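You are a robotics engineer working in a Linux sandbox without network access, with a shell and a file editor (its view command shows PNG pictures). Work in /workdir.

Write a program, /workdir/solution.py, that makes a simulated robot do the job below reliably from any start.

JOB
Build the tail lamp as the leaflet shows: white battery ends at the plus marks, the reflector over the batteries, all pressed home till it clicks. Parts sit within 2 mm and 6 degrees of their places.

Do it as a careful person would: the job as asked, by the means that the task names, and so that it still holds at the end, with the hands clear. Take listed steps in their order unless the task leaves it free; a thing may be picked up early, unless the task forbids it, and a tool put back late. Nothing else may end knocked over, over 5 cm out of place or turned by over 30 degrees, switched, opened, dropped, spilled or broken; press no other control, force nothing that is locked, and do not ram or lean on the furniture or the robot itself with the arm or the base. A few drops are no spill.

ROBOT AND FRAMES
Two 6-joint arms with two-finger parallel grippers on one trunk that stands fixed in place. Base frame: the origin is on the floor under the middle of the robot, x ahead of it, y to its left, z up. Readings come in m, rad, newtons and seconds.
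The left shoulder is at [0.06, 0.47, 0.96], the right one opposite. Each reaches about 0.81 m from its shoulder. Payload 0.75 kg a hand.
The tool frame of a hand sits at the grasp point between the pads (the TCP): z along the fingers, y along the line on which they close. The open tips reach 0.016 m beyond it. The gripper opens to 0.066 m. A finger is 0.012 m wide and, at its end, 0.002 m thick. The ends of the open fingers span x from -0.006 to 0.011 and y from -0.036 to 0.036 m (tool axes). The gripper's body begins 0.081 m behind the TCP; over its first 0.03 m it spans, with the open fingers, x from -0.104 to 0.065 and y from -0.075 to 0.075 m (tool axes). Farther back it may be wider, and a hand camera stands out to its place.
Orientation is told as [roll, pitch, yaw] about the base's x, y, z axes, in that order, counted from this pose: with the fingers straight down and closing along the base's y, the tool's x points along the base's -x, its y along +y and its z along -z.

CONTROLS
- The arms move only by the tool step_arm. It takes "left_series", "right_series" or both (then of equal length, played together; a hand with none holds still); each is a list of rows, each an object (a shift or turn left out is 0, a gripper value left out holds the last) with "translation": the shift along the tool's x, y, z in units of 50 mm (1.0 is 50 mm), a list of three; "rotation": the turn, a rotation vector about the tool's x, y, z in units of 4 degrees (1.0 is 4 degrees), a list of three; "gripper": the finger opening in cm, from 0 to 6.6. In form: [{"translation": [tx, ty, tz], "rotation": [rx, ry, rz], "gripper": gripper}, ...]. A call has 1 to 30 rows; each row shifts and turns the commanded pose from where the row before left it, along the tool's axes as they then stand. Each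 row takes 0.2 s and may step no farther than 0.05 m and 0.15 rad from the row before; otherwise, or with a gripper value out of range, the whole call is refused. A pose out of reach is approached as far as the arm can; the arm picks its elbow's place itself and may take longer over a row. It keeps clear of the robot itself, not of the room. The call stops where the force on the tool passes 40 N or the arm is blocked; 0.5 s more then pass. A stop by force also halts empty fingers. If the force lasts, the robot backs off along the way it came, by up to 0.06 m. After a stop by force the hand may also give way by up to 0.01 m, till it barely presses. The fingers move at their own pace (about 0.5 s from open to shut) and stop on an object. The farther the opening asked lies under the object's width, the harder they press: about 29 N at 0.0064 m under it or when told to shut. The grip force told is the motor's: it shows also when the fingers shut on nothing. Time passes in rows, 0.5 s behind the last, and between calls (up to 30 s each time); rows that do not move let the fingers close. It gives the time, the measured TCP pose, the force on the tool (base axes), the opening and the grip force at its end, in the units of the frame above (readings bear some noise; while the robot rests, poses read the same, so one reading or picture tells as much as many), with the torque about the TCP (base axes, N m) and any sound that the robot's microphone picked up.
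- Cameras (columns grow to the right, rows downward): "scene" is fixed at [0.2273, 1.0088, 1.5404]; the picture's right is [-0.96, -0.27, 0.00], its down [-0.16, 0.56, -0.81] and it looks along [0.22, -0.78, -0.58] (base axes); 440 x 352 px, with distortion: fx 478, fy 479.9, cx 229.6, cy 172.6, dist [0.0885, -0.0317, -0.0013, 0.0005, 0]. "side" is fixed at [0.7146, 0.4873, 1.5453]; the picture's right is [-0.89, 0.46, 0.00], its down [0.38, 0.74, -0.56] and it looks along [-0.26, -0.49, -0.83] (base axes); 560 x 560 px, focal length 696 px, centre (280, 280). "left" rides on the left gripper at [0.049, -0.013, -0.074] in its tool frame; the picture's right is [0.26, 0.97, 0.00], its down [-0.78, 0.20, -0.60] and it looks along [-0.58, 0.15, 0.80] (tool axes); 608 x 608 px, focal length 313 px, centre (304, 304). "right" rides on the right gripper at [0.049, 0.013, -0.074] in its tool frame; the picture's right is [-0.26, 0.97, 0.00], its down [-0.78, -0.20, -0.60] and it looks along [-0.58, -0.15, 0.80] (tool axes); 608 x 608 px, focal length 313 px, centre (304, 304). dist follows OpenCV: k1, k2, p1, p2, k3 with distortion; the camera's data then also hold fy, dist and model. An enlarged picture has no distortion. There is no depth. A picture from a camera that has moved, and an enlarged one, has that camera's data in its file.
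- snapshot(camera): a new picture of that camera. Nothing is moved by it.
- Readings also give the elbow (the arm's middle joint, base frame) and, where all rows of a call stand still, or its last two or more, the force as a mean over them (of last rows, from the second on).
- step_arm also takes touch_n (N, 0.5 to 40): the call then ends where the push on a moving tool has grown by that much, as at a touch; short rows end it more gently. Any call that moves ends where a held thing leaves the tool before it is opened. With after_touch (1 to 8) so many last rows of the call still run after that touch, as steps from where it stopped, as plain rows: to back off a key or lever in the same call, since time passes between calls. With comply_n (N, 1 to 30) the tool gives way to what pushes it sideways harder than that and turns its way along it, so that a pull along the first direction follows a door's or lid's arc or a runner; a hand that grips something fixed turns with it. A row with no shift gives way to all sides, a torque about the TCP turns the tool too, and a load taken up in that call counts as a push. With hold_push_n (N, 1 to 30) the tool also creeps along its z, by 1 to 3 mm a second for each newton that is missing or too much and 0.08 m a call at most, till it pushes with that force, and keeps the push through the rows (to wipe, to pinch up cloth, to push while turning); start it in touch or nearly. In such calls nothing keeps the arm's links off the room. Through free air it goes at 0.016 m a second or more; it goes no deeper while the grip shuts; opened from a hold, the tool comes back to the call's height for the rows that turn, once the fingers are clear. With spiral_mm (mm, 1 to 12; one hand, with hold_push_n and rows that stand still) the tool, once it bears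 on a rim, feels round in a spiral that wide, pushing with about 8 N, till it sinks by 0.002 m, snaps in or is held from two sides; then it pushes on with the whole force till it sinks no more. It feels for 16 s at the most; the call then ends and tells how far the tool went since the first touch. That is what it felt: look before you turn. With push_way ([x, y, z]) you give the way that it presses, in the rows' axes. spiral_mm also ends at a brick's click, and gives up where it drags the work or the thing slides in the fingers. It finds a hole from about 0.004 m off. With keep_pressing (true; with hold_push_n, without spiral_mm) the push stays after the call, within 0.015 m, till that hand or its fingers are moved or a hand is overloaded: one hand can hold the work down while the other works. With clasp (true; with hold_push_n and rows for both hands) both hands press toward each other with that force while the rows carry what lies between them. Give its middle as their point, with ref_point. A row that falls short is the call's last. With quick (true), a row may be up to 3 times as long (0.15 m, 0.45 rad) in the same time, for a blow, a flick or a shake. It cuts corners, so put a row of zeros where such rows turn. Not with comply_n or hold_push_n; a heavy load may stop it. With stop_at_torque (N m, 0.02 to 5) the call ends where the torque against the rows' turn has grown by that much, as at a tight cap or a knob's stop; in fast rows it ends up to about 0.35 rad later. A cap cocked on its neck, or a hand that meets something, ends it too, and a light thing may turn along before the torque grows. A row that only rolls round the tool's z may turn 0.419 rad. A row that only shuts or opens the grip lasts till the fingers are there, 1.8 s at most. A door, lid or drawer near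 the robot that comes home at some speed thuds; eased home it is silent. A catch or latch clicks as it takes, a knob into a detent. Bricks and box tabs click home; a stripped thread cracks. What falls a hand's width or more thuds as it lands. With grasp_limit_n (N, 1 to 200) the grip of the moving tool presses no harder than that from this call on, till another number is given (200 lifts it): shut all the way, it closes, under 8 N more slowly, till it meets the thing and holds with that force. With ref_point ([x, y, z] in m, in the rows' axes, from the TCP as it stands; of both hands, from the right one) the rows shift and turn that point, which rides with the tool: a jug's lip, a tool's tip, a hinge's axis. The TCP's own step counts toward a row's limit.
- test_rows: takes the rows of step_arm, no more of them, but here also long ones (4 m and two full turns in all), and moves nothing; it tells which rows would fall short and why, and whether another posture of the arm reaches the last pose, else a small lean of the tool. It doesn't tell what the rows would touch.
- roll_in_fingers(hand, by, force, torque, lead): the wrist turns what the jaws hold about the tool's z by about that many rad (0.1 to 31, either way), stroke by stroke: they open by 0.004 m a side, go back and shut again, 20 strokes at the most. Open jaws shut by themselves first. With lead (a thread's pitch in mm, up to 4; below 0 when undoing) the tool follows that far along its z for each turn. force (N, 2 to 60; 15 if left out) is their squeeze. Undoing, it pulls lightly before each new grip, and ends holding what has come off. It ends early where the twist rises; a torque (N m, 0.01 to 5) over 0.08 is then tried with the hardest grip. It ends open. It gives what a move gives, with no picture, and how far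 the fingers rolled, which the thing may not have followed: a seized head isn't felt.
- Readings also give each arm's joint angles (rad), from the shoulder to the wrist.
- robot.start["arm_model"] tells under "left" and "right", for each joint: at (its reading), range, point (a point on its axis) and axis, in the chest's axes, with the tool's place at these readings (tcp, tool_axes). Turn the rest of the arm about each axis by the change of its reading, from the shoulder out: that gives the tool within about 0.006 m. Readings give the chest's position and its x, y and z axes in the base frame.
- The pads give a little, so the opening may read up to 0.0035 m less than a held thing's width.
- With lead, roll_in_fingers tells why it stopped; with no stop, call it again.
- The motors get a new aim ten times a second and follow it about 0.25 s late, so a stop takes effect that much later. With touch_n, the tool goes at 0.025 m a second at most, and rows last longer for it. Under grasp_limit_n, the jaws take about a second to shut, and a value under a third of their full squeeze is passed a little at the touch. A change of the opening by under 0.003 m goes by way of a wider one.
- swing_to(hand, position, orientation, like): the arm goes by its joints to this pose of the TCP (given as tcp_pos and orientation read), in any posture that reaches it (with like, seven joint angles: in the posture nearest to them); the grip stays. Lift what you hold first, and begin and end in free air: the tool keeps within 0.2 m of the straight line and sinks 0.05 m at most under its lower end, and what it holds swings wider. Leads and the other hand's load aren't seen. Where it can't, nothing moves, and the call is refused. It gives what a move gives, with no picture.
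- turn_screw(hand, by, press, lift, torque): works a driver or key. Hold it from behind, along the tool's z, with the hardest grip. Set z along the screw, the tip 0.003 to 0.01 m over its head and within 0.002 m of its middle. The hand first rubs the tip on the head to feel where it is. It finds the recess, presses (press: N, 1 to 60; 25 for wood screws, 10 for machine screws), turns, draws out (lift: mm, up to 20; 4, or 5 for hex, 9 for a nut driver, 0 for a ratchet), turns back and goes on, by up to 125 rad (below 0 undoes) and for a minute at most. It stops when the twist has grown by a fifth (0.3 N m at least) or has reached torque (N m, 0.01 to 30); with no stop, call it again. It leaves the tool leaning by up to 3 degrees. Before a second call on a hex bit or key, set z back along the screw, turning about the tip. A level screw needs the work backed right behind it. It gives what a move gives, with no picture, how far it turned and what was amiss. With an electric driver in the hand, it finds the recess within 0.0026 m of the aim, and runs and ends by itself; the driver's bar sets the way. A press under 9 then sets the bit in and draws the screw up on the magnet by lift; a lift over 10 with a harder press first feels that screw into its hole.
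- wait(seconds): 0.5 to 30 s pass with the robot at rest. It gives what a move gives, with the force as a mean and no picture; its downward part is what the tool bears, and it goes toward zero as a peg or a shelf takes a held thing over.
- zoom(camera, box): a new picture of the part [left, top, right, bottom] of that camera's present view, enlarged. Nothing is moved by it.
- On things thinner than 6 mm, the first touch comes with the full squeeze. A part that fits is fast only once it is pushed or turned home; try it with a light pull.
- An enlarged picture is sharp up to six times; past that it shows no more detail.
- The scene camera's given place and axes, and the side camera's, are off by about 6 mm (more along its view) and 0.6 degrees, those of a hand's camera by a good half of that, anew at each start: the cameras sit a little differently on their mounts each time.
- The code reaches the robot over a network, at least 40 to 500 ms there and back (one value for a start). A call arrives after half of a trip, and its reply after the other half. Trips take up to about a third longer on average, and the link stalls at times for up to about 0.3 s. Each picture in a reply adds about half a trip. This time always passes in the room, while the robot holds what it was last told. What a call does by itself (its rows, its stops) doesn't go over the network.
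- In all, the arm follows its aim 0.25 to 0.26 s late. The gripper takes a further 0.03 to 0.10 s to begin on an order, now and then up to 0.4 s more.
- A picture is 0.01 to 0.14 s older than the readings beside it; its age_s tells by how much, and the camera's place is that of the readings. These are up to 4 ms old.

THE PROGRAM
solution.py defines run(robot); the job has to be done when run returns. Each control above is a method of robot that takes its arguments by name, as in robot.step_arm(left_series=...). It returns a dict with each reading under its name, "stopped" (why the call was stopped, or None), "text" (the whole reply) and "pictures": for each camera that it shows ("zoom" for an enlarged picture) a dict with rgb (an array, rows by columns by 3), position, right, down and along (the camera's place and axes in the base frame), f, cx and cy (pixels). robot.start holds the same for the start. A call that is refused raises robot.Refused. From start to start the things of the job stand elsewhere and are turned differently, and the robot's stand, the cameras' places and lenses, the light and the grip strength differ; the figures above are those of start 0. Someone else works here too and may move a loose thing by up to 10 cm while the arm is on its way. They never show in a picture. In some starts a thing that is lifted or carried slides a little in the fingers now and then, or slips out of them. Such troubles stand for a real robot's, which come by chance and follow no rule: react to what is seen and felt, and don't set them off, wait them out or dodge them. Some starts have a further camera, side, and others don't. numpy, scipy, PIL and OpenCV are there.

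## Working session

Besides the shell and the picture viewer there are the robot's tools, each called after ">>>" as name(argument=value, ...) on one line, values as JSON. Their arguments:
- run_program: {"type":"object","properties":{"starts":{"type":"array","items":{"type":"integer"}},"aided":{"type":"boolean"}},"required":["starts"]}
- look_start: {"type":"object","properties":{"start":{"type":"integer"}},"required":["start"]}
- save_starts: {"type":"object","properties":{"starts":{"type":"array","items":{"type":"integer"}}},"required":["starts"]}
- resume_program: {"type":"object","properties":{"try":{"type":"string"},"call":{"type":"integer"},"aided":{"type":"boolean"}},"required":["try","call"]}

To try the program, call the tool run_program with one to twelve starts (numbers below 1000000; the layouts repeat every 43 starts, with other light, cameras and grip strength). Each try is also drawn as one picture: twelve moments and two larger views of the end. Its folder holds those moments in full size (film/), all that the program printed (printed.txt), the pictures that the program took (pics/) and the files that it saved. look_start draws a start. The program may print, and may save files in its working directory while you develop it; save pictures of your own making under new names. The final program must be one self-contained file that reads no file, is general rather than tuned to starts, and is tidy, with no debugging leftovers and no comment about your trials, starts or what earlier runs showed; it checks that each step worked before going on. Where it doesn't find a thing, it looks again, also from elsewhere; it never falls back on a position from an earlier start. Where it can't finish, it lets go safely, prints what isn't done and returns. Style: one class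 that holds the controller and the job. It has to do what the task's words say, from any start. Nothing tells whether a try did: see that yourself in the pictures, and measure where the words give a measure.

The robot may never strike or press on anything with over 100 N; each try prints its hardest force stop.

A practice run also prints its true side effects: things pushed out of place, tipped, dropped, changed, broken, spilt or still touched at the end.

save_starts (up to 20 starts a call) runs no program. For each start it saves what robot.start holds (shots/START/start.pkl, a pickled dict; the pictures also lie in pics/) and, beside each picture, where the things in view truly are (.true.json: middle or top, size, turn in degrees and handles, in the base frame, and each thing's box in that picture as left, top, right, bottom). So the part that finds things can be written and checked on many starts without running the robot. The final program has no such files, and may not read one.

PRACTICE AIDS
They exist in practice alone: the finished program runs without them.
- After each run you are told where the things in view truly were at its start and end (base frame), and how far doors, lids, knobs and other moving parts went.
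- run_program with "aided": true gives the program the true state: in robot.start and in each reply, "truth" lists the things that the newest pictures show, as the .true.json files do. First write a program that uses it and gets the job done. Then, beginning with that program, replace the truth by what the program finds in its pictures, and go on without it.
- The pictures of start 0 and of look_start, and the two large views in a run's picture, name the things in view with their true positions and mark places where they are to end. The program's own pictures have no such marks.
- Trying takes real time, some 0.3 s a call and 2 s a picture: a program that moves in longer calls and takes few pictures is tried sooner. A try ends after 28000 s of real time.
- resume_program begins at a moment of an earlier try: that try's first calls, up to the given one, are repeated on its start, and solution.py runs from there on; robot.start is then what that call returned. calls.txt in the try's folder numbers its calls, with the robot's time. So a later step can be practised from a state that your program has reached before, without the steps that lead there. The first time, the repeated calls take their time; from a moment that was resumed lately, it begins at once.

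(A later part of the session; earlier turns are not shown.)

View /workdir/v/scenes0.png

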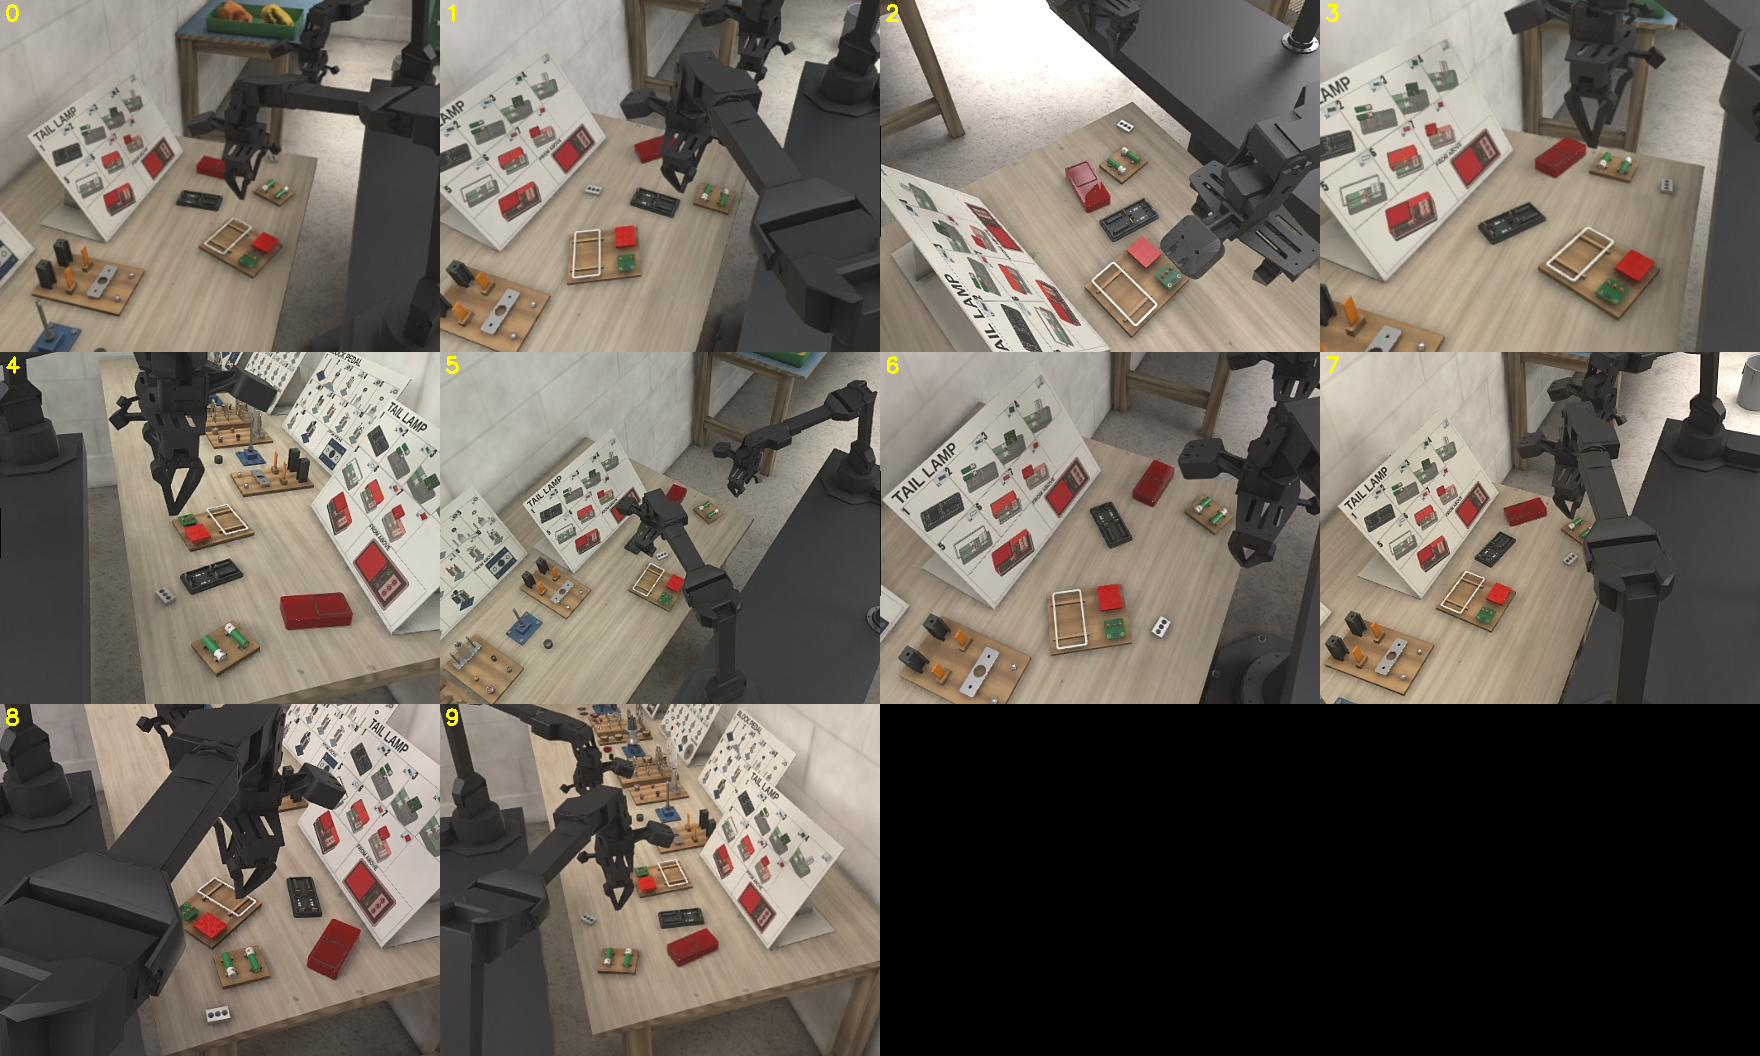

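```bash
cd /workdir; python3 -c "
import pickle,json,glob
for i in range(20):
    s=pickle.load(open(f'shots/{i}/start.pkl','rb'))
    T={}
    for f in glob.glob(f'shots/{i}/pics/*.true.json'):
        for x in json.load(open(f))['things']: T.setdefault(x['name'],[]); (x['centre'] not in [y['centre'] for y in T[x['name']]]) and T[x['name']].append(x)
    print(i,'side' in s['pictures'],*[(n[:8],x['centre'][:2],x['yaw']) for n in ['lamp base','red lens','mirror block','white seal','green battery','leaflet'] for x in T.get(n,[])[:1]], T['lamp base'][0]['foot_top_z'])
"
```

```text
0 True ('lamp bas', [0.572, 0.085], -177.0) ('red lens', [0.564, -0.057], -6.0) ('mirror b', [0.425, -0.162], -157.0) ('white se', [0.457, 0.208], -111.0) ('green ba', [0.368, 0.009], -114.0) [0.74, 0.758]
1 True ('lamp bas', [0.445, 0.005], 179.0) ('red lens', [0.505, -0.169], 45.0) ('mirror b', [0.604, 0.024], -86.0) ('white se', [0.529, 0.197], -64.0) ('green ba', [0.286, -0.055], -91.0) [0.74, 0.758]
2 True ('lamp bas', [0.426, 0.121], -5.0) ('red lens', [0.452, 0.004], 81.0) ('mirror b', [0.273, -0.094], -164.0) ('white se', [0.536, 0.246], -83.0) ('green ba', [0.325, -0.006], -80.0) [0.74, 0.758]
3 True ('lamp bas', [0.514, -0.001], -126.0) ('red lens', [0.494, -0.223], -108.0) ('mirror b', [0.264, -0.202], -172.0) ('white se', [0.37, 0.046], -110.0) ('green ba', [0.355, -0.23], -94.0) ('leaflet', [0.723, -0.023], -96.0) [0.74, 0.758]
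4 True ('lamp bas', [0.404, 0.021], 13.0) ('red lens', [0.557, -0.127], 171.0) ('mirror b', [0.306, -0.015], -157.0) ('white se', [0.481, 0.189], -81.0) ('green ba', [0.362, -0.166], -69.0) [0.74, 0.758]
5 True ('lamp bas', [0.593, 0.101], 90.0) ('red lens', [0.592, -0.118], -83.0) ('mirror b', [0.488, 0.115], 151.0) ('white se', [0.467, 0.224], -86.0) ('green ba', [0.431, -0.133], -107.0) ('leaflet', [0.784, 0.123], -93.0) [0.74, 0.758]
6 True ('lamp bas', [0.596, 0.017], 139.0) ('red lens', [0.548, -0.129], -95.0) ('mirror b', [0.406, 0.2], 171.0) ('white se', [0.575, 0.261], -57.0) ('green ba', [0.379, -0.093], -111.0) [0.74, 0.758]
7 True ('lamp bas', [0.502, 0.04], -102.0) ('red lens', [0.478, -0.113], -135.0) ('mirror b', [0.299, 0.005], 159.0) ('white se', [0.51, 0.207], -94.0) ('green ba', [0.285, -0.096], -114.0) [0.74, 0.758]
8 True ('lamp bas', [0.552, 0.091], 75.0) ('red lens', [0.543, -0.059], 40.0) ('mirror b', [0.298, -0.123], 84.0) ('white se', [0.392, 0.126], -58.0) ('green ba', [0.344, -0.041], -92.0) [0.74, 0.758]
9 True ('lamp bas', [0.529, 0.061], 172.0) ('red lens', [0.521, -0.052], 13.0) ('mirror b', [0.296, 0.125], -143.0) ('white se', [0.559, 0.233], -90.0) ('green ba', [0.319, -0.029], -111.0) [0.74, 0.758]
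10 True ('lamp bas', [0.464, 0.051], -26.0) ('red lens', [0.523, -0.056], -180.0) ('mirror b', [0.286, 0.063], 95.0) ('white se', [0.456, 0.206], -88.0) ('green ba', [0.364, -0.067], -87.0) ('leaflet', [0.71, 0.038], -86.0) [0.74, 0.758]
11 True ('lamp bas', [0.436, -0.003], -92.0) ('red lens', [0.486, -0.196], 122.0) ('mirror b', [0.352, -0.01], -104.0) ('white se', [0.446, 0.203], -66.0) ('green ba', [0.34, -0.161], -91.0) ('leaflet', [0.663, 0.038], -92.0) [0.74, 0.758]
12 True ('lamp bas', [0.579, 0.076], -146.0) ('red lens', [0.604, -0.171], 106.0) ('mirror b', [0.341, -0.101], 126.0) ('white se', [0.404, 0.092], -86.0) ('green ba', [0.409, -0.112], -99.0) [0.74, 0.758]
13 True ('lamp bas', [0.53, -0.026], -147.0) ('red lens', [0.534, -0.137], 11.0) ('mirror b', [0.418, 0.089], -110.0) ('white se', [0.385, 0.2], -117.0) ('green ba', [0.319, -0.017], -56.0) [0.74, 0.758]
14 True ('lamp bas', [0.433, -0.043], 106.0) ('red lens', [0.329, 0.026], 95.0) ('mirror b', [0.48, 0.059], -132.0) ('white se', [0.422, 0.214], -81.0) ('green ba', [0.298, -0.104], -86.0) [0.74, 0.758]
15 True ('lamp bas', [0.293, -0.008], -94.0) ('red lens', [0.457, -0.048], -122.0) ('mirror b', [0.203, 0.148], -122.0) ('white se', [0.429, 0.146], -88.0) ('green ba', [0.291, -0.128], -109.0) ('leaflet', [0.686, 0.06], -100.0) [0.74, 0.758]
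16 True ('lamp bas', [0.326, 0.064], 109.0) ('red lens', [0.502, -0.019], -41.0) ('mirror b', [0.469, 0.212], -13.0) ('white se', [0.367, 0.263], -62.0) ('green ba', [0.322, -0.076], -77.0) [0.74, 0.758]
17 True ('lamp bas', [0.487, 0.059], -116.0) ('red lens', [0.5, -0.122], -67.0) ('mirror b', [0.276, 0.029], 38.0) ('white se', [0.363, 0.185], -93.0) ('green ba', [0.297, -0.095], -71.0) [0.74, 0.758]
18 True ('lamp bas', [0.514, 0.043], 143.0) ('red lens', [0.486, -0.181], 179.0) ('mirror b', [0.254, -0.218], -55.0) ('white se', [0.37, 0.022], -96.0) ('green ba', [0.329, -0.185], -106.0) ('leaflet', [0.711, -0.025], -94.0) [0.74, 0.758]
19 True ('lamp bas', [0.529, -0.056], 0.0) ('red lens', [0.517, -0.177], 113.0) ('mirror b', [0.519, 0.064], 7.0) ('white se', [0.426, 0.108], -83.0) ('green ba', [0.374, -0.08], -110.0) [0.74, 0.758]
```

```bash
cd /workdir; cat > solution.py <<'E'
import numpy as np, cv2, pickle
from scipy.spatial.transform import Rotation as Rot
R0=np.diag([-1.,1,-1])
def Rof(o): return Rot.from_euler('xyz',o).as_matrix()@R0
def oof(R): return Rot.from_matrix(R@R0).as_euler('xyz')
def brief(r,h):
    print(r['stopped'],r['clock'],r[h+'_tcp_pos'],r[h+'_orientation'],r[h+'_force'],r[h+'_width'],list(r['pictures']))
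def run(robot):
    s=robot.start
    print([m for m in dir(robot) if not m.startswith('_')])
    T={t['name']:t for t in s['truth']}
    print(list(T))
    r=robot.swing_to(hand='right',position=[0.25,-0.35,1.05],orientation=[0,0,0]); brief(r,'right'); print(r['text'])
    r=robot.swing_to(hand='left',position=[0.42,0.03,1.05],orientation=[0,-0.35,-0.15]); brief(r,'left')
    r=robot.step_arm(left_series=[{'translation':[0,0,0]}]); print(r['text']); print(r.keys())
    r=robot.snapshot(camera='left'); print(r['text']); print(r.keys())
    p=r['pictures']['left']
    def proj(p,X):
        d=np.array(X)-p['position']; return np.array([p['cx']+p['f']*d@p['right']/(d@p['along']),p['cy']+p['f']*d@p['down']/(d@p['along'])])
    c=proj(p,[0.663,0.038,0.873]); print(c)
    for du in (-130,0,130):
        for dv in (-70,70):
            b=[int(c[0]+du-90),int(c[1]+dv-90),int(c[0]+du+90),int(c[1]+dv+90)]
            try:
                z=robot.zoom(camera='left',box=b); print(z['text']); print({k:(v.shape if k=='rgb' else v) for k,v in z['pictures']['zoom'].items()})
            except robot.Refused as e: print('ref',e)
E
```

```text
(no output)
```

>>> run_program(starts=[11], aided=true)

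```text
start 11: the program ran to its end; ended at 4 s after 10 calls; force stops 0; side effects: none; picture: runs/003_start11/film.png
truly, at the start (base frame, m): lamp base middle [0.436, -0.003, 0.749], turned -92.0 degrees; mirror block middle [0.352, -0.01, 0.745], turned -104.0 degrees; white seal middle [0.446, 0.203, 0.759], turned -66.0 degrees; green battery middle [0.34, -0.161, 0.757], turned -91.0 degrees; green battery middle [0.385, -0.161, 0.757], turned 89.0 degrees; circuit board middle [0.355, 0.2, 0.763], turned -66.0 degrees; red lens middle [0.486, -0.196, 0.753], turned 122.0 degrees; red reflector middle [0.381, 0.141, 0.761], turned -66.0 degrees; ribbed board middle [0.363, -0.161, 0.748], turned -91.0 degrees; ribbed board middle [0.413, 0.188, 0.749], turned -66.0 degrees; leaflet middle [0.663, 0.038, 0.873], turned -92.0 degrees; dome nut middle [0.476, 0.333, 0.756], turned -90.0 degrees
truly, at the end (base frame, m): lamp base middle [0.436, -0.003, 0.749], turned -92.0 degrees; mirror block middle [0.352, -0.01, 0.745], turned -104.0 degrees; white seal middle [0.446, 0.203, 0.759], turned -66.0 degrees; green battery middle [0.34, -0.161, 0.757], turned -91.0 degrees; green battery middle [0.385, -0.161, 0.757], turned 89.0 degrees; circuit board middle [0.355, 0.2, 0.763], turned -66.0 degrees; red lens middle [0.486, -0.196, 0.753], turned 122.0 degrees; red reflector middle [0.381, 0.141, 0.761], turned -66.0 degrees; leaflet middle [0.663, 0.038, 0.873], turned -92.0 degrees; ribbed board middle [0.413, 0.188, 0.749], turned -66.0 degrees; ribbed board middle [0.363, -0.161, 0.748], turned -91.0 degrees; dome nut middle [0.476, 0.333, 0.756], turned -90.0 degrees; amber reflector middle [0.58, 0.333, 0.78], turned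 0.0 degrees; pedal end plate middle [0.526, 0.365, 0.759], turned -90.0 degrees; rubber tread middle [0.634, 0.333, 0.781], turned 180.0 degrees
 about the tool's z of: [3.84, -2.269]
chest position: [0.0, 0.0, 0.96]
chest axes: [[1.0, 0.0, 0.0], [0.0, 1.0, 0.0], [0.0, 0.0, 1.0]]
dict_keys(['stopped', 'text', 'clock', 'left_tcp_pos', 'left_orientation', 'left_force', 'left_mean force', 'left_wrist_torque', 'left_width', 'left_grasp_force', 'left_joint angles', 'left_elbow', 'right_tcp_pos', 'right_orientation', 'right_force', 'right_mean force', 'right_wrist_torque', 'right_width', 'right_grasp_force', 'right_joint angles', 'right_elbow', "left joints allow a turn about the tool's z of", 'chest position', 'chest axes', 'truth', 'pictures'])
taken
dict_keys(['stopped', 'text', 'taken', 'truth', 'pictures'])
[301.77338331 304.4836271 ]
3.38 times; it has an f, cx and cy of its own
{'position': array([0.3461, 0.026 , 1.0913]), 'right': array([-0.0909,  0.9937, -0.0648]), 'down': array([0.5627, 0.1049, 0.82  ]), 'along': array([ 0.8216,  0.0381, -0.5687]), 'f': 1058.3, 'cx': 753.2, 'cy': 540.4, 'age_s': 0.025, 'rgb': (608, 608, 3)}
3.38 times; it has an f, cx and cy of its own
{'position': array([0.3461, 0.026 , 1.0913]), 'right': array([-0.0909,  0.9937, -0.0648]), 'down': array([0.5627, 0.1049, 0.82  ]), 'along': array([ 0.8216,  0.0381, -0.5687]), 'f': 1058.3, 'cx': 753.2, 'cy': 67.6, 'age_s': 0.025, 'rgb': (608, 608, 3)}
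3.38 times; it has an f, cx and cy of its own
{'position': array([0.3461, 0.026 , 1.0913]), 'right': array([-0.0909,  0.9937, -0.0649]), 'down': array([0.5626, 0.105 , 0.82  ]), 'along': array([ 0.8217,  0.0381, -0.5687]), 'f': 1058.3, 'cx': 314.1, 'cy': 540.4, 'age_s': 0.049, 'rgb': (608, 608, 3)}
3.38 times; it has an f, cx and cy of its own
{'position': array([0.3461, 0.026 , 1.0913]), 'right': array([-0.0909,  0.9937, -0.0649]), 'down': array([0.5626, 0.105 , 0.82  ]), 'along': array([ 0.8217,  0.0381, -0.5687]), 'f': 1058.3, 'cx': 314.1, 'cy': 67.6, 'age_s': 0.039, 'rgb': (608, 608, 3)}
3.38 times; it has an f, cx and cy of its own
{'position': array([0.3461, 0.026 , 1.0913]), 'right': array([-0.0909,  0.9937, -0.0649]), 'down': array([0.5626, 0.105 , 0.82  ]), 'along': array([ 0.8217,  0.0381, -0.5686]), 'f': 1058.3, 'cx': -125.0, 'cy': 540.4, 'age_s': 0.039, 'rgb': (608, 608, 3)}
3.38 times; it has an f, cx and cy of its own
{'position': array([0.3461, 0.026 , 1.0913]), 'right': array([-0.0909,  0.9937, -0.065 ]), 'down': array([0.5626, 0.105 , 0.82  ]), 'along': array([ 0.8217,  0.038 , -0.5686]), 'f': 1058.3, 'cx': -125.0, 'cy': 67.6, 'age_s': 0.039, 'rgb': (608, 608, 3)}
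```

```bash
cd /workdir; ls -R runs/003_start11; head -70 runs/003_start11/printed.txt; cat runs/003_start11/calls.txt
```

```text
runs/003_start11:
calls.txt
film
film.png
pics
printed.txt
solution.py

runs/003_start11/film:
00_0s.png
01_0s.png
02_0s.png
03_0s.png
04_0s.png
05_0s.png
06_4s.png
07_4s.png
08_4s.png
09_4s.png
10_4s.png
11_4s.png

runs/003_start11/pics:
000_left.json
000_left.png
000_right.json
000_right.png
000_scene.json
000_scene.png
000_side.json
000_side.png
004_left.json
004_left.png
005_zoom.json
005_zoom.png
006_zoom.json
006_zoom.png
007_zoom.json
007_zoom.png
008_zoom.json
008_zoom.png
009_zoom.json
009_zoom.png
010_zoom.json
010_zoom.png
['Refused', 'start']
['lamp base', 'mirror block', 'white seal', 'green battery', 'circuit board', 'red lens', 'red reflector', 'ribbed board', 'leaflet', 'dome nut']
None 1.5 [0.2517, -0.3501, 1.0472] [-0.007, 0.007, 0.003] [4.9, 1.8, 1.6] 0.0659 []
clock: 1.5
left_tcp_pos: [0.2655, 0.1166, 1.0753]
left_orientation: [0.019, 0.01, -0.003]
left_force: [-1.1, 1.8, -2.3]
left_wrist_torque: [-0.1, -0.01, -0.01]
left_width: 0.066
left_grasp_force: 0.0
left_joint angles: [1.044, 0.19, 0.0, 1.274, 0.0, 1.7, 1.04]
left_elbow: [0.117, 0.3701, 1.242]
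right_tcp_pos: [0.2517, -0.3501, 1.0472]
right_orientation: [-0.007, 0.007, 0.003]
right_force: [4.9, 1.8, 1.6]
right_wrist_torque: [0.06, 0.0, 0.11]
right_width: 0.0659
right_grasp_force: 0.0
right_joint angles: [0.56, -0.433, 0.0, 2.039, -0.002, 1.546, 0.557]
right_elbow: [-0.0055, -0.5101, 1.2597]
chest position: [0.0, 0.0, 0.96]
chest axes: [[1.0, 0.0, 0.0], [0.0, 1.0, 0.0], [0.0, 0.0, 1.0]]
None 3.0 [0.4161, 0.0306, 1.038] [0.021, -0.326, -0.159] [-9.1, 12.5, -4.7] 0.066 []
clock: 3.7
left_tcp_pos: [0.4172, 0.0293, 1.0377]
left_orientation: [0.019, -0.33, -0.159]
left_force: [-9.9, 13.1, -6.2]
left_mean force: [-9.59, 13.3, -6.13]
left_wrist_torque: [-0.14, -0.01, 0.07]
left_width: 0.066
left_grasp_force: 0.0
left_joint angles: [0.977, 0.661, 0.0, 0.684, -0.251, 1.58, 0.791]
left_elbow: [0.1878, 0.2783, 1.1603]
right_tcp_pos: [0.2509, -0.3505, 1.0465]
right_orientation: [-0.009, 0.009, 0.003]
right_force: [3.9, 1.8, 1.5]
right_mean force: [4.69, 1.44, 2.57]
right_wrist_torque: [0.06, 0.02, 0.05]
right_width: 0.0659
right_grasp_force: 0.1
right_joint angles: [0.56, -0.435, 0.0, 2.042, -0.002, 1.546, 0.557]
right_elbow: [-0.0055, -0.5101, 1.2597]
left joints allow a turn about the tool's z of: [3.84, -2.269]
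chest position: [0.0, 0.0, 0.96]
chest axes: [[1.0, 0.0, 0.0], [0.0, 1.0, 0.0], [0.0, 0.0, 1.0]]
dict_keys(['stopped', 'text', 'clock', 'left_tcp_pos', 'left_orientation', 'left_force', 'left_mean force', 'left_wrist_torque', 'left_width', 'left_grasp_force', 'left_joint angles', 'left_elbow', 'right_tcp_pos', 'right_orientation', 'right_force', 'right_mean force', 'right_wrist_torque', 'right_width', 'right_grasp_force', 'right_joint angles', 'right_elbow', "left joints allow a turn about the tool's z of", 'chest position', 'chest axes', 'truth', 'pictures'])
taken
dict_keys(['stopped', 'text', 'taken', 'truth', 'pictures'])
[301.77338331 304.4836271 ]
3.38 times; it has an f, cx and cy of its own
{'position': array([0.3461, 0.026 , 1.0913]), 'right': array([-0.0909,  0.9937, -0.0648]), 'down': array([0.5627, 0.1049, 0.82  ]), 'along': array([ 0.8216,  0.0381, -0.5687]), 'f': 1058.3, 'cx': 753.2, 'cy': 540.4, 'age_s': 0.025, 'rgb': (608, 608, 3)}
3.38 times; it has an f, cx and cy of its own
{'position': array([0.3461, 0.026 , 1.0913]), 'right': array([-0.0909,  0.9937, -0.0648]), 'down': array([0.5627, 0.1049, 0.82  ]), 'along': array([ 0.8216,  0.0381, -0.5687]), 'f': 1058.3, 'cx': 753.2, 'cy': 67.6, 'age_s': 0.025, 'rgb': (608, 608, 3)}
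3.38 times; it has an f, cx and cy of its own
{'position': array([0.3461, 0.026 , 1.0913]), 'right': array([-0.0909,  0.9937, -0.0649]), 'down': array([0.5626, 0.105 , 0.82  ]), 'along': array([ 0.8217,  0.0381, -0.5687]), 'f': 1058.3, 'cx': 314.1, 'cy': 540.4, 'age_s': 0.049, 'rgb': (608, 608, 3)}
3.38 times; it has an f, cx and cy of its own
{'position': array([0.3461, 0.026 , 1.0913]), 'right': array([-0.0909,  0.9937, -0.0649]), 'down': array([0.5626, 0.105 , 0.82  ]), 'along': array([ 0.8217,  0.0381, -0.5687]), 'f': 1058.3, 'cx': 314.1, 'cy': 67.6, 'age_s': 0.039, 'rgb': (608, 608, 3)}
3.38 times; it has an f, cx and cy of its own
{'position': array([0.3461, 0.026 , 1.0913]), 'right': array([-0.0909,  0.9937, -0.0649]), 'down': array([0.5626, 0.105 , 0.82  ]), 'along': array([ 0.8217,  0.0381, -0.5686]), 'f': 1058.3, 'cx': -125.0, 'cy': 540.4, 'age_s': 0.039, 'rgb': (608, 608, 3)}
3.38 times; it has an f, cx and cy of its own
{'position': array([0.3461, 0.026 , 1.0913]), 'right': array([-0.0909,  0.9937, -0.065 ]), 'down': array([0.5626, 0.105 , 0.82  ]), 'along': array([ 0.8217,  0.038 , -0.5686]), 'f': 1058.3, 'cx': -125.0, 'cy': 67.6, 'age_s': 0.039, 'rgb': (608, 608, 3)}
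1 1.5 s swing_to
2 3.0 s swing_to
3 3.7 s step_arm
4 3.8 s snapshot
5 3.9 s zoom
6 4.0 s zoom
7 4.0 s zoom
8 4.1 s zoom
9 4.2 s zoom
10 4.3 s zoom
```

```bash
cd /workdir; python3 -c "
import cv2,numpy as np
L=lambda i:cv2.imread(f'runs/003_start11/pics/{i:03d}_zoom.png')
g=np.vstack([np.hstack([L(5),L(7),L(9)]),np.hstack([L(6),L(8),L(10)])])
cv2.imwrite('v/leaf.png',g[::-1,::-1])
"
```

```text
(no output)
```

View /workdir/v/leaf.png

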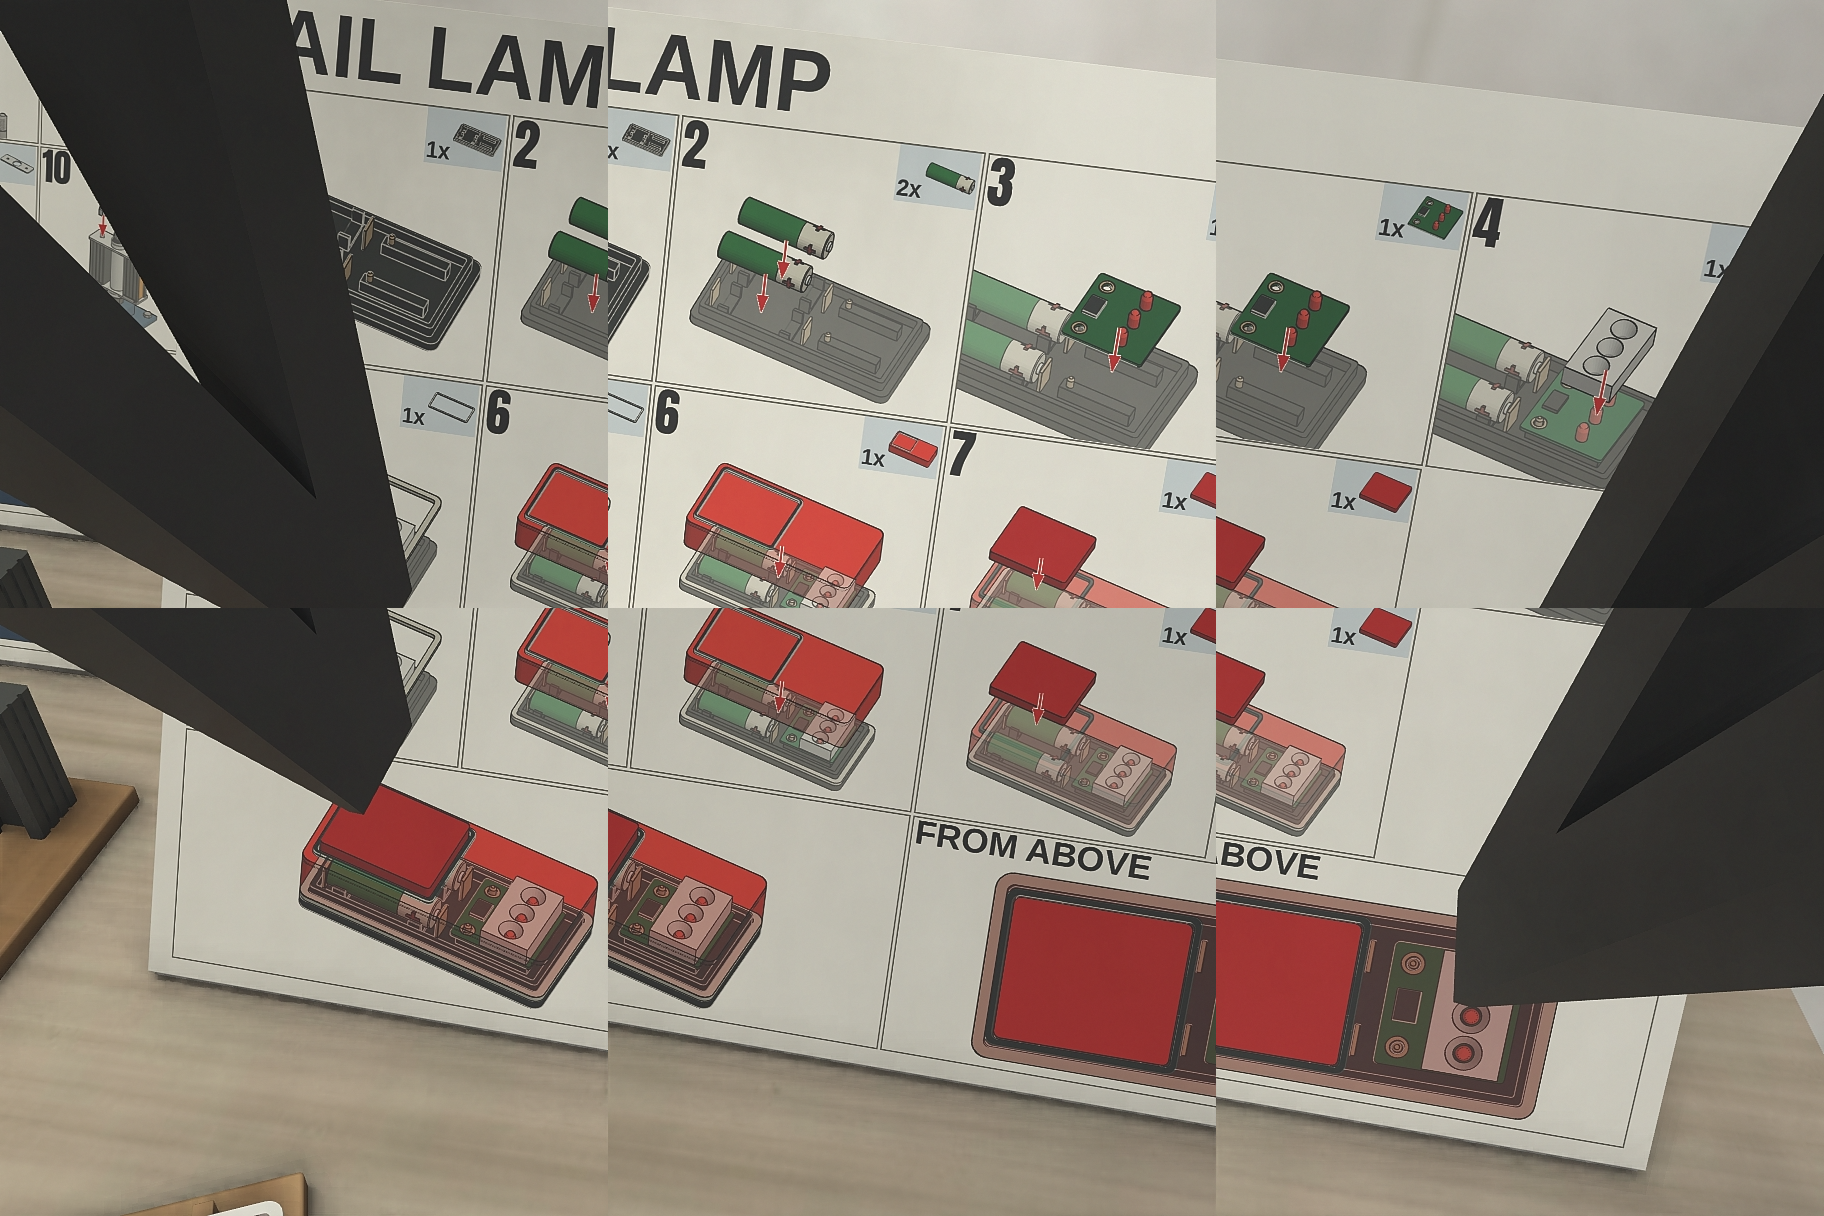

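View /workdir/runs/003_start11/pics/004_left.png

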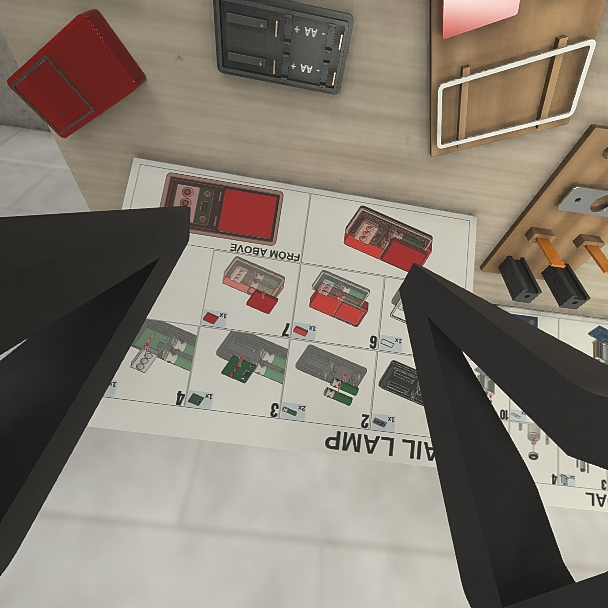

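```bash
cd /workdir; cat > solution.py <<'E'
import numpy as np, cv2, pickle
from scipy.spatial.transform import Rotation as Rot
R0=np.diag([-1.,1,-1])
def Rof(o): return Rot.from_euler('xyz',o).as_matrix()@R0
def oof(R): return Rot.from_matrix(R@R0).as_euler('xyz')
def brief(r,h):
    print(r['stopped'],r['clock'],r[h+'_tcp_pos'],r[h+'_orientation'],r[h+'_force'],r[h+'_width'],list(r['pictures']))
def proj(p,X):
    d=np.array(X)-p['position']; return np.array([p['cx']+p['f']*d@p['right']/(d@p['along']),p['cy']+p['f']*d@p['down']/(d@p['along'])])
def run(robot):
    s=robot.start
    T={t['name']:t for t in s['truth']}
    def view(h,name,dx,dy,z,ori,half):
        c=np.array(T[name]['centre'])
        try:
            r=robot.swing_to(hand=h,position=[c[0]+dx,c[1]+dy,z],orientation=ori); brief(r,h)
        except robot.Refused as e:
            print('ref',e); return
        r=robot.snapshot(camera=h); p=r['pictures'][h]
        u=proj(p,c); d=np.linalg.norm(c-p['position']); w=max(51,half/d*313)
        b=[int(max(0,u[0]-w)),int(max(0,u[1]-w)),int(min(608,u[0]+w)),int(min(608,u[1]+w))]
        z=robot.zoom(camera=h,box=b); print(name,b)
    r=robot.swing_to(hand='right',position=[0.25,-0.35,1.05],orientation=[0,0,0])
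    view('left','lamp base',0.03,0,0.83,[0,0,0],0.085)
    view('left','lamp base',0.0,0.04,0.83,[0,0,-1.5],0.085)
    view('left','circuit board',0.03,0,0.83,[0,0,0],0.045)
    view('left','red reflector',0.03,0,0.83,[0,0,0],0.05)
    view('left','white seal',0.03,0,0.83,[0,0,0],0.085)
    view('left','mirror block',0.03,0,0.82,[0,0,0],0.035)
    r=robot.swing_to(hand='left',position=[0.25,0.35,1.05],orientation=[0,0,0])
    view('right','green battery',0.01,0,0.83,[0,0,0],0.065)
    view('right','red lens',0.03,0,0.84,[0,0,0],0.085)
    view('right','lamp base',0.0,0.0,0.83,[0,0,1.5],0.085)
E
```

```text
(no output)
```

>>> run_program(starts=[11], aided=true)

```text
start 11: the program ran to its end; ended at 18 s after 27 calls; force stops 0; side effects: none; picture: runs/004_start11/film.png
truly, at the start (base frame, m): lamp base middle [0.436, -0.003, 0.749], turned -92.0 degrees; mirror block middle [0.352, -0.01, 0.745], turned -104.0 degrees; white seal middle [0.446, 0.203, 0.759], turned -66.0 degrees; green battery middle [0.34, -0.161, 0.757], turned -91.0 degrees; green battery middle [0.385, -0.161, 0.757], turned 89.0 degrees; circuit board middle [0.355, 0.2, 0.763], turned -66.0 degrees; red lens middle [0.486, -0.196, 0.753], turned 122.0 degrees; red reflector middle [0.381, 0.141, 0.761], turned -66.0 degrees; ribbed board middle [0.363, -0.161, 0.748], turned -91.0 degrees; ribbed board middle [0.413, 0.188, 0.749], turned -66.0 degrees; leaflet middle [0.663, 0.038, 0.873], turned -92.0 degrees; dome nut middle [0.476, 0.333, 0.756], turned -90.0 degrees
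truly, at the end (base frame, m): lamp base middle [0.436, -0.003, 0.749], turned -92.0 degrees; mirror block middle [0.352, -0.01, 0.745], turned -104.0 degrees; white seal middle [0.446, 0.203, 0.759], turned -66.0 degrees; green battery middle [0.34, -0.161, 0.757], turned -91.0 degrees; green battery middle [0.385, -0.161, 0.757], turned 89.0 degrees; circuit board middle [0.355, 0.2, 0.763], turned -66.0 degrees; red lens middle [0.486, -0.196, 0.753], turned 122.0 degrees; red reflector middle [0.381, 0.141, 0.761], turned -66.0 degrees; ribbed board middle [0.363, -0.161, 0.748], turned -91.0 degrees; ribbed board middle [0.413, 0.188, 0.749], turned -66.0 degrees; leaflet middle [0.663, 0.038, 0.873], turned -92.0 degrees; dome nut middle [0.476, 0.333, 0.756], turned -90.0 degrees; amber reflector middle [0.58, 0.333, 0.78], turned 0.0 degrees; dome nut middle [0.476, 0.397, 0.756], turned -90.0 degrees; pedal end plate middle [0.526, 0.365, 0.759], turned -90.0 degrees; rubber tread middle [0.634, 0.333, 0.781], turned 180.0 degrees
ref it found no way there; nothing moved
None 3.5 [0.4304, 0.0409, 0.819] [-0.019, 0.03, -1.494] [-10.5, 11.4, 1.7] 0.066 []
lamp base [133, 133, 444, 445]
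None 5.6 [0.3811, 0.2011, 0.8176] [0.023, 0.026, -0.009] [6.0, -6.2, -2.5] 0.066 []
circuit board [206, 47, 421, 262]
None 6.9 [0.4068, 0.1472, 0.8212] [0.019, 0.019, -0.002] [-6.7, 7.5, 1.0] 0.066 []
red reflector [188, 34, 418, 264]
None 8.0 [0.4713, 0.209, 0.8212] [0.016, 0.022, 0.012] [-8.7, 5.9, 1.1] 0.066 []
white seal [111, 0, 496, 344]
None 9.7 [0.3768, -0.0055, 0.809] [0.024, 0.017, -0.009] [-9.9, 14.4, 1.3] 0.066 []
mirror block [227, 72, 384, 229]
None 14.1 [0.3906, -0.1676, 0.8231] [-0.019, 0.019, 0.005] [-5.0, -5.3, 1.5] 0.0659 []
green battery [180, 56, 456, 332]
None 15.5 [0.5109, -0.1996, 0.8301] [-0.014, 0.019, -0.004] [-10.2, -6.2, 0.6] 0.0659 []
red lens [127, 0, 471, 318]
None 17.4 [0.4343, -0.0046, 0.8209] [0.007, 0.009, 1.492] [3.8, 4.5, 2.3] 0.0659 []
lamp base [129, 39, 471, 381]
```

```bash
cd /workdir; cat > mont.py <<'E'
import cv2,numpy as np,sys
def mont(fs,out,cols=3,sz=608):
    ims=[]
    for f in fs:
        im=cv2.imread(f) if isinstance(f,str) else f
        h,w=im.shape[:2]; s=sz/max(h,w)
        im=cv2.resize(im,(int(w*s),int(h*s)),interpolation=cv2.INTER_AREA if s<1 else cv2.INTER_CUBIC)
        c=np.zeros((sz,sz,3),np.uint8); c[:im.shape[0],:im.shape[1]]=im
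        if isinstance(f,str): cv2.putText(c,f.split('/')[-1][:-4],(4,16),0,0.55,(0,255,255),1)
        ims.append(c)
    while len(ims)%cols: ims.append(ims[0]*0)
    cv2.imwrite(out,np.vstack([np.hstack(ims[i:i+cols]) for i in range(0,len(ims),cols)]))
if __name__=='__main__':
    mont(sys.argv[4:],sys.argv[1],int(sys.argv[2]),int(sys.argv[3]))
E
ls runs/004_start11/pics/*zoom.png; python3 mont.py v/a.png 3 608 $(ls runs/004_start11/pics/*zoom.png | head -6);python3 mont.py v/b.png 3 608 $(ls runs/004_start11/pics/*zoom.png | tail -2) $(ls runs/004_start11/pics/0[0-9][1-9]_{left,right}.png | head -4)
```

```text
runs/004_start11/pics/005_zoom.png
runs/004_start11/pics/009_zoom.png
runs/004_start11/pics/012_zoom.png
runs/004_start11/pics/015_zoom.png
runs/004_start11/pics/018_zoom.png
runs/004_start11/pics/023_zoom.png
runs/004_start11/pics/026_zoom.png
runs/004_start11/pics/030_zoom.png
```

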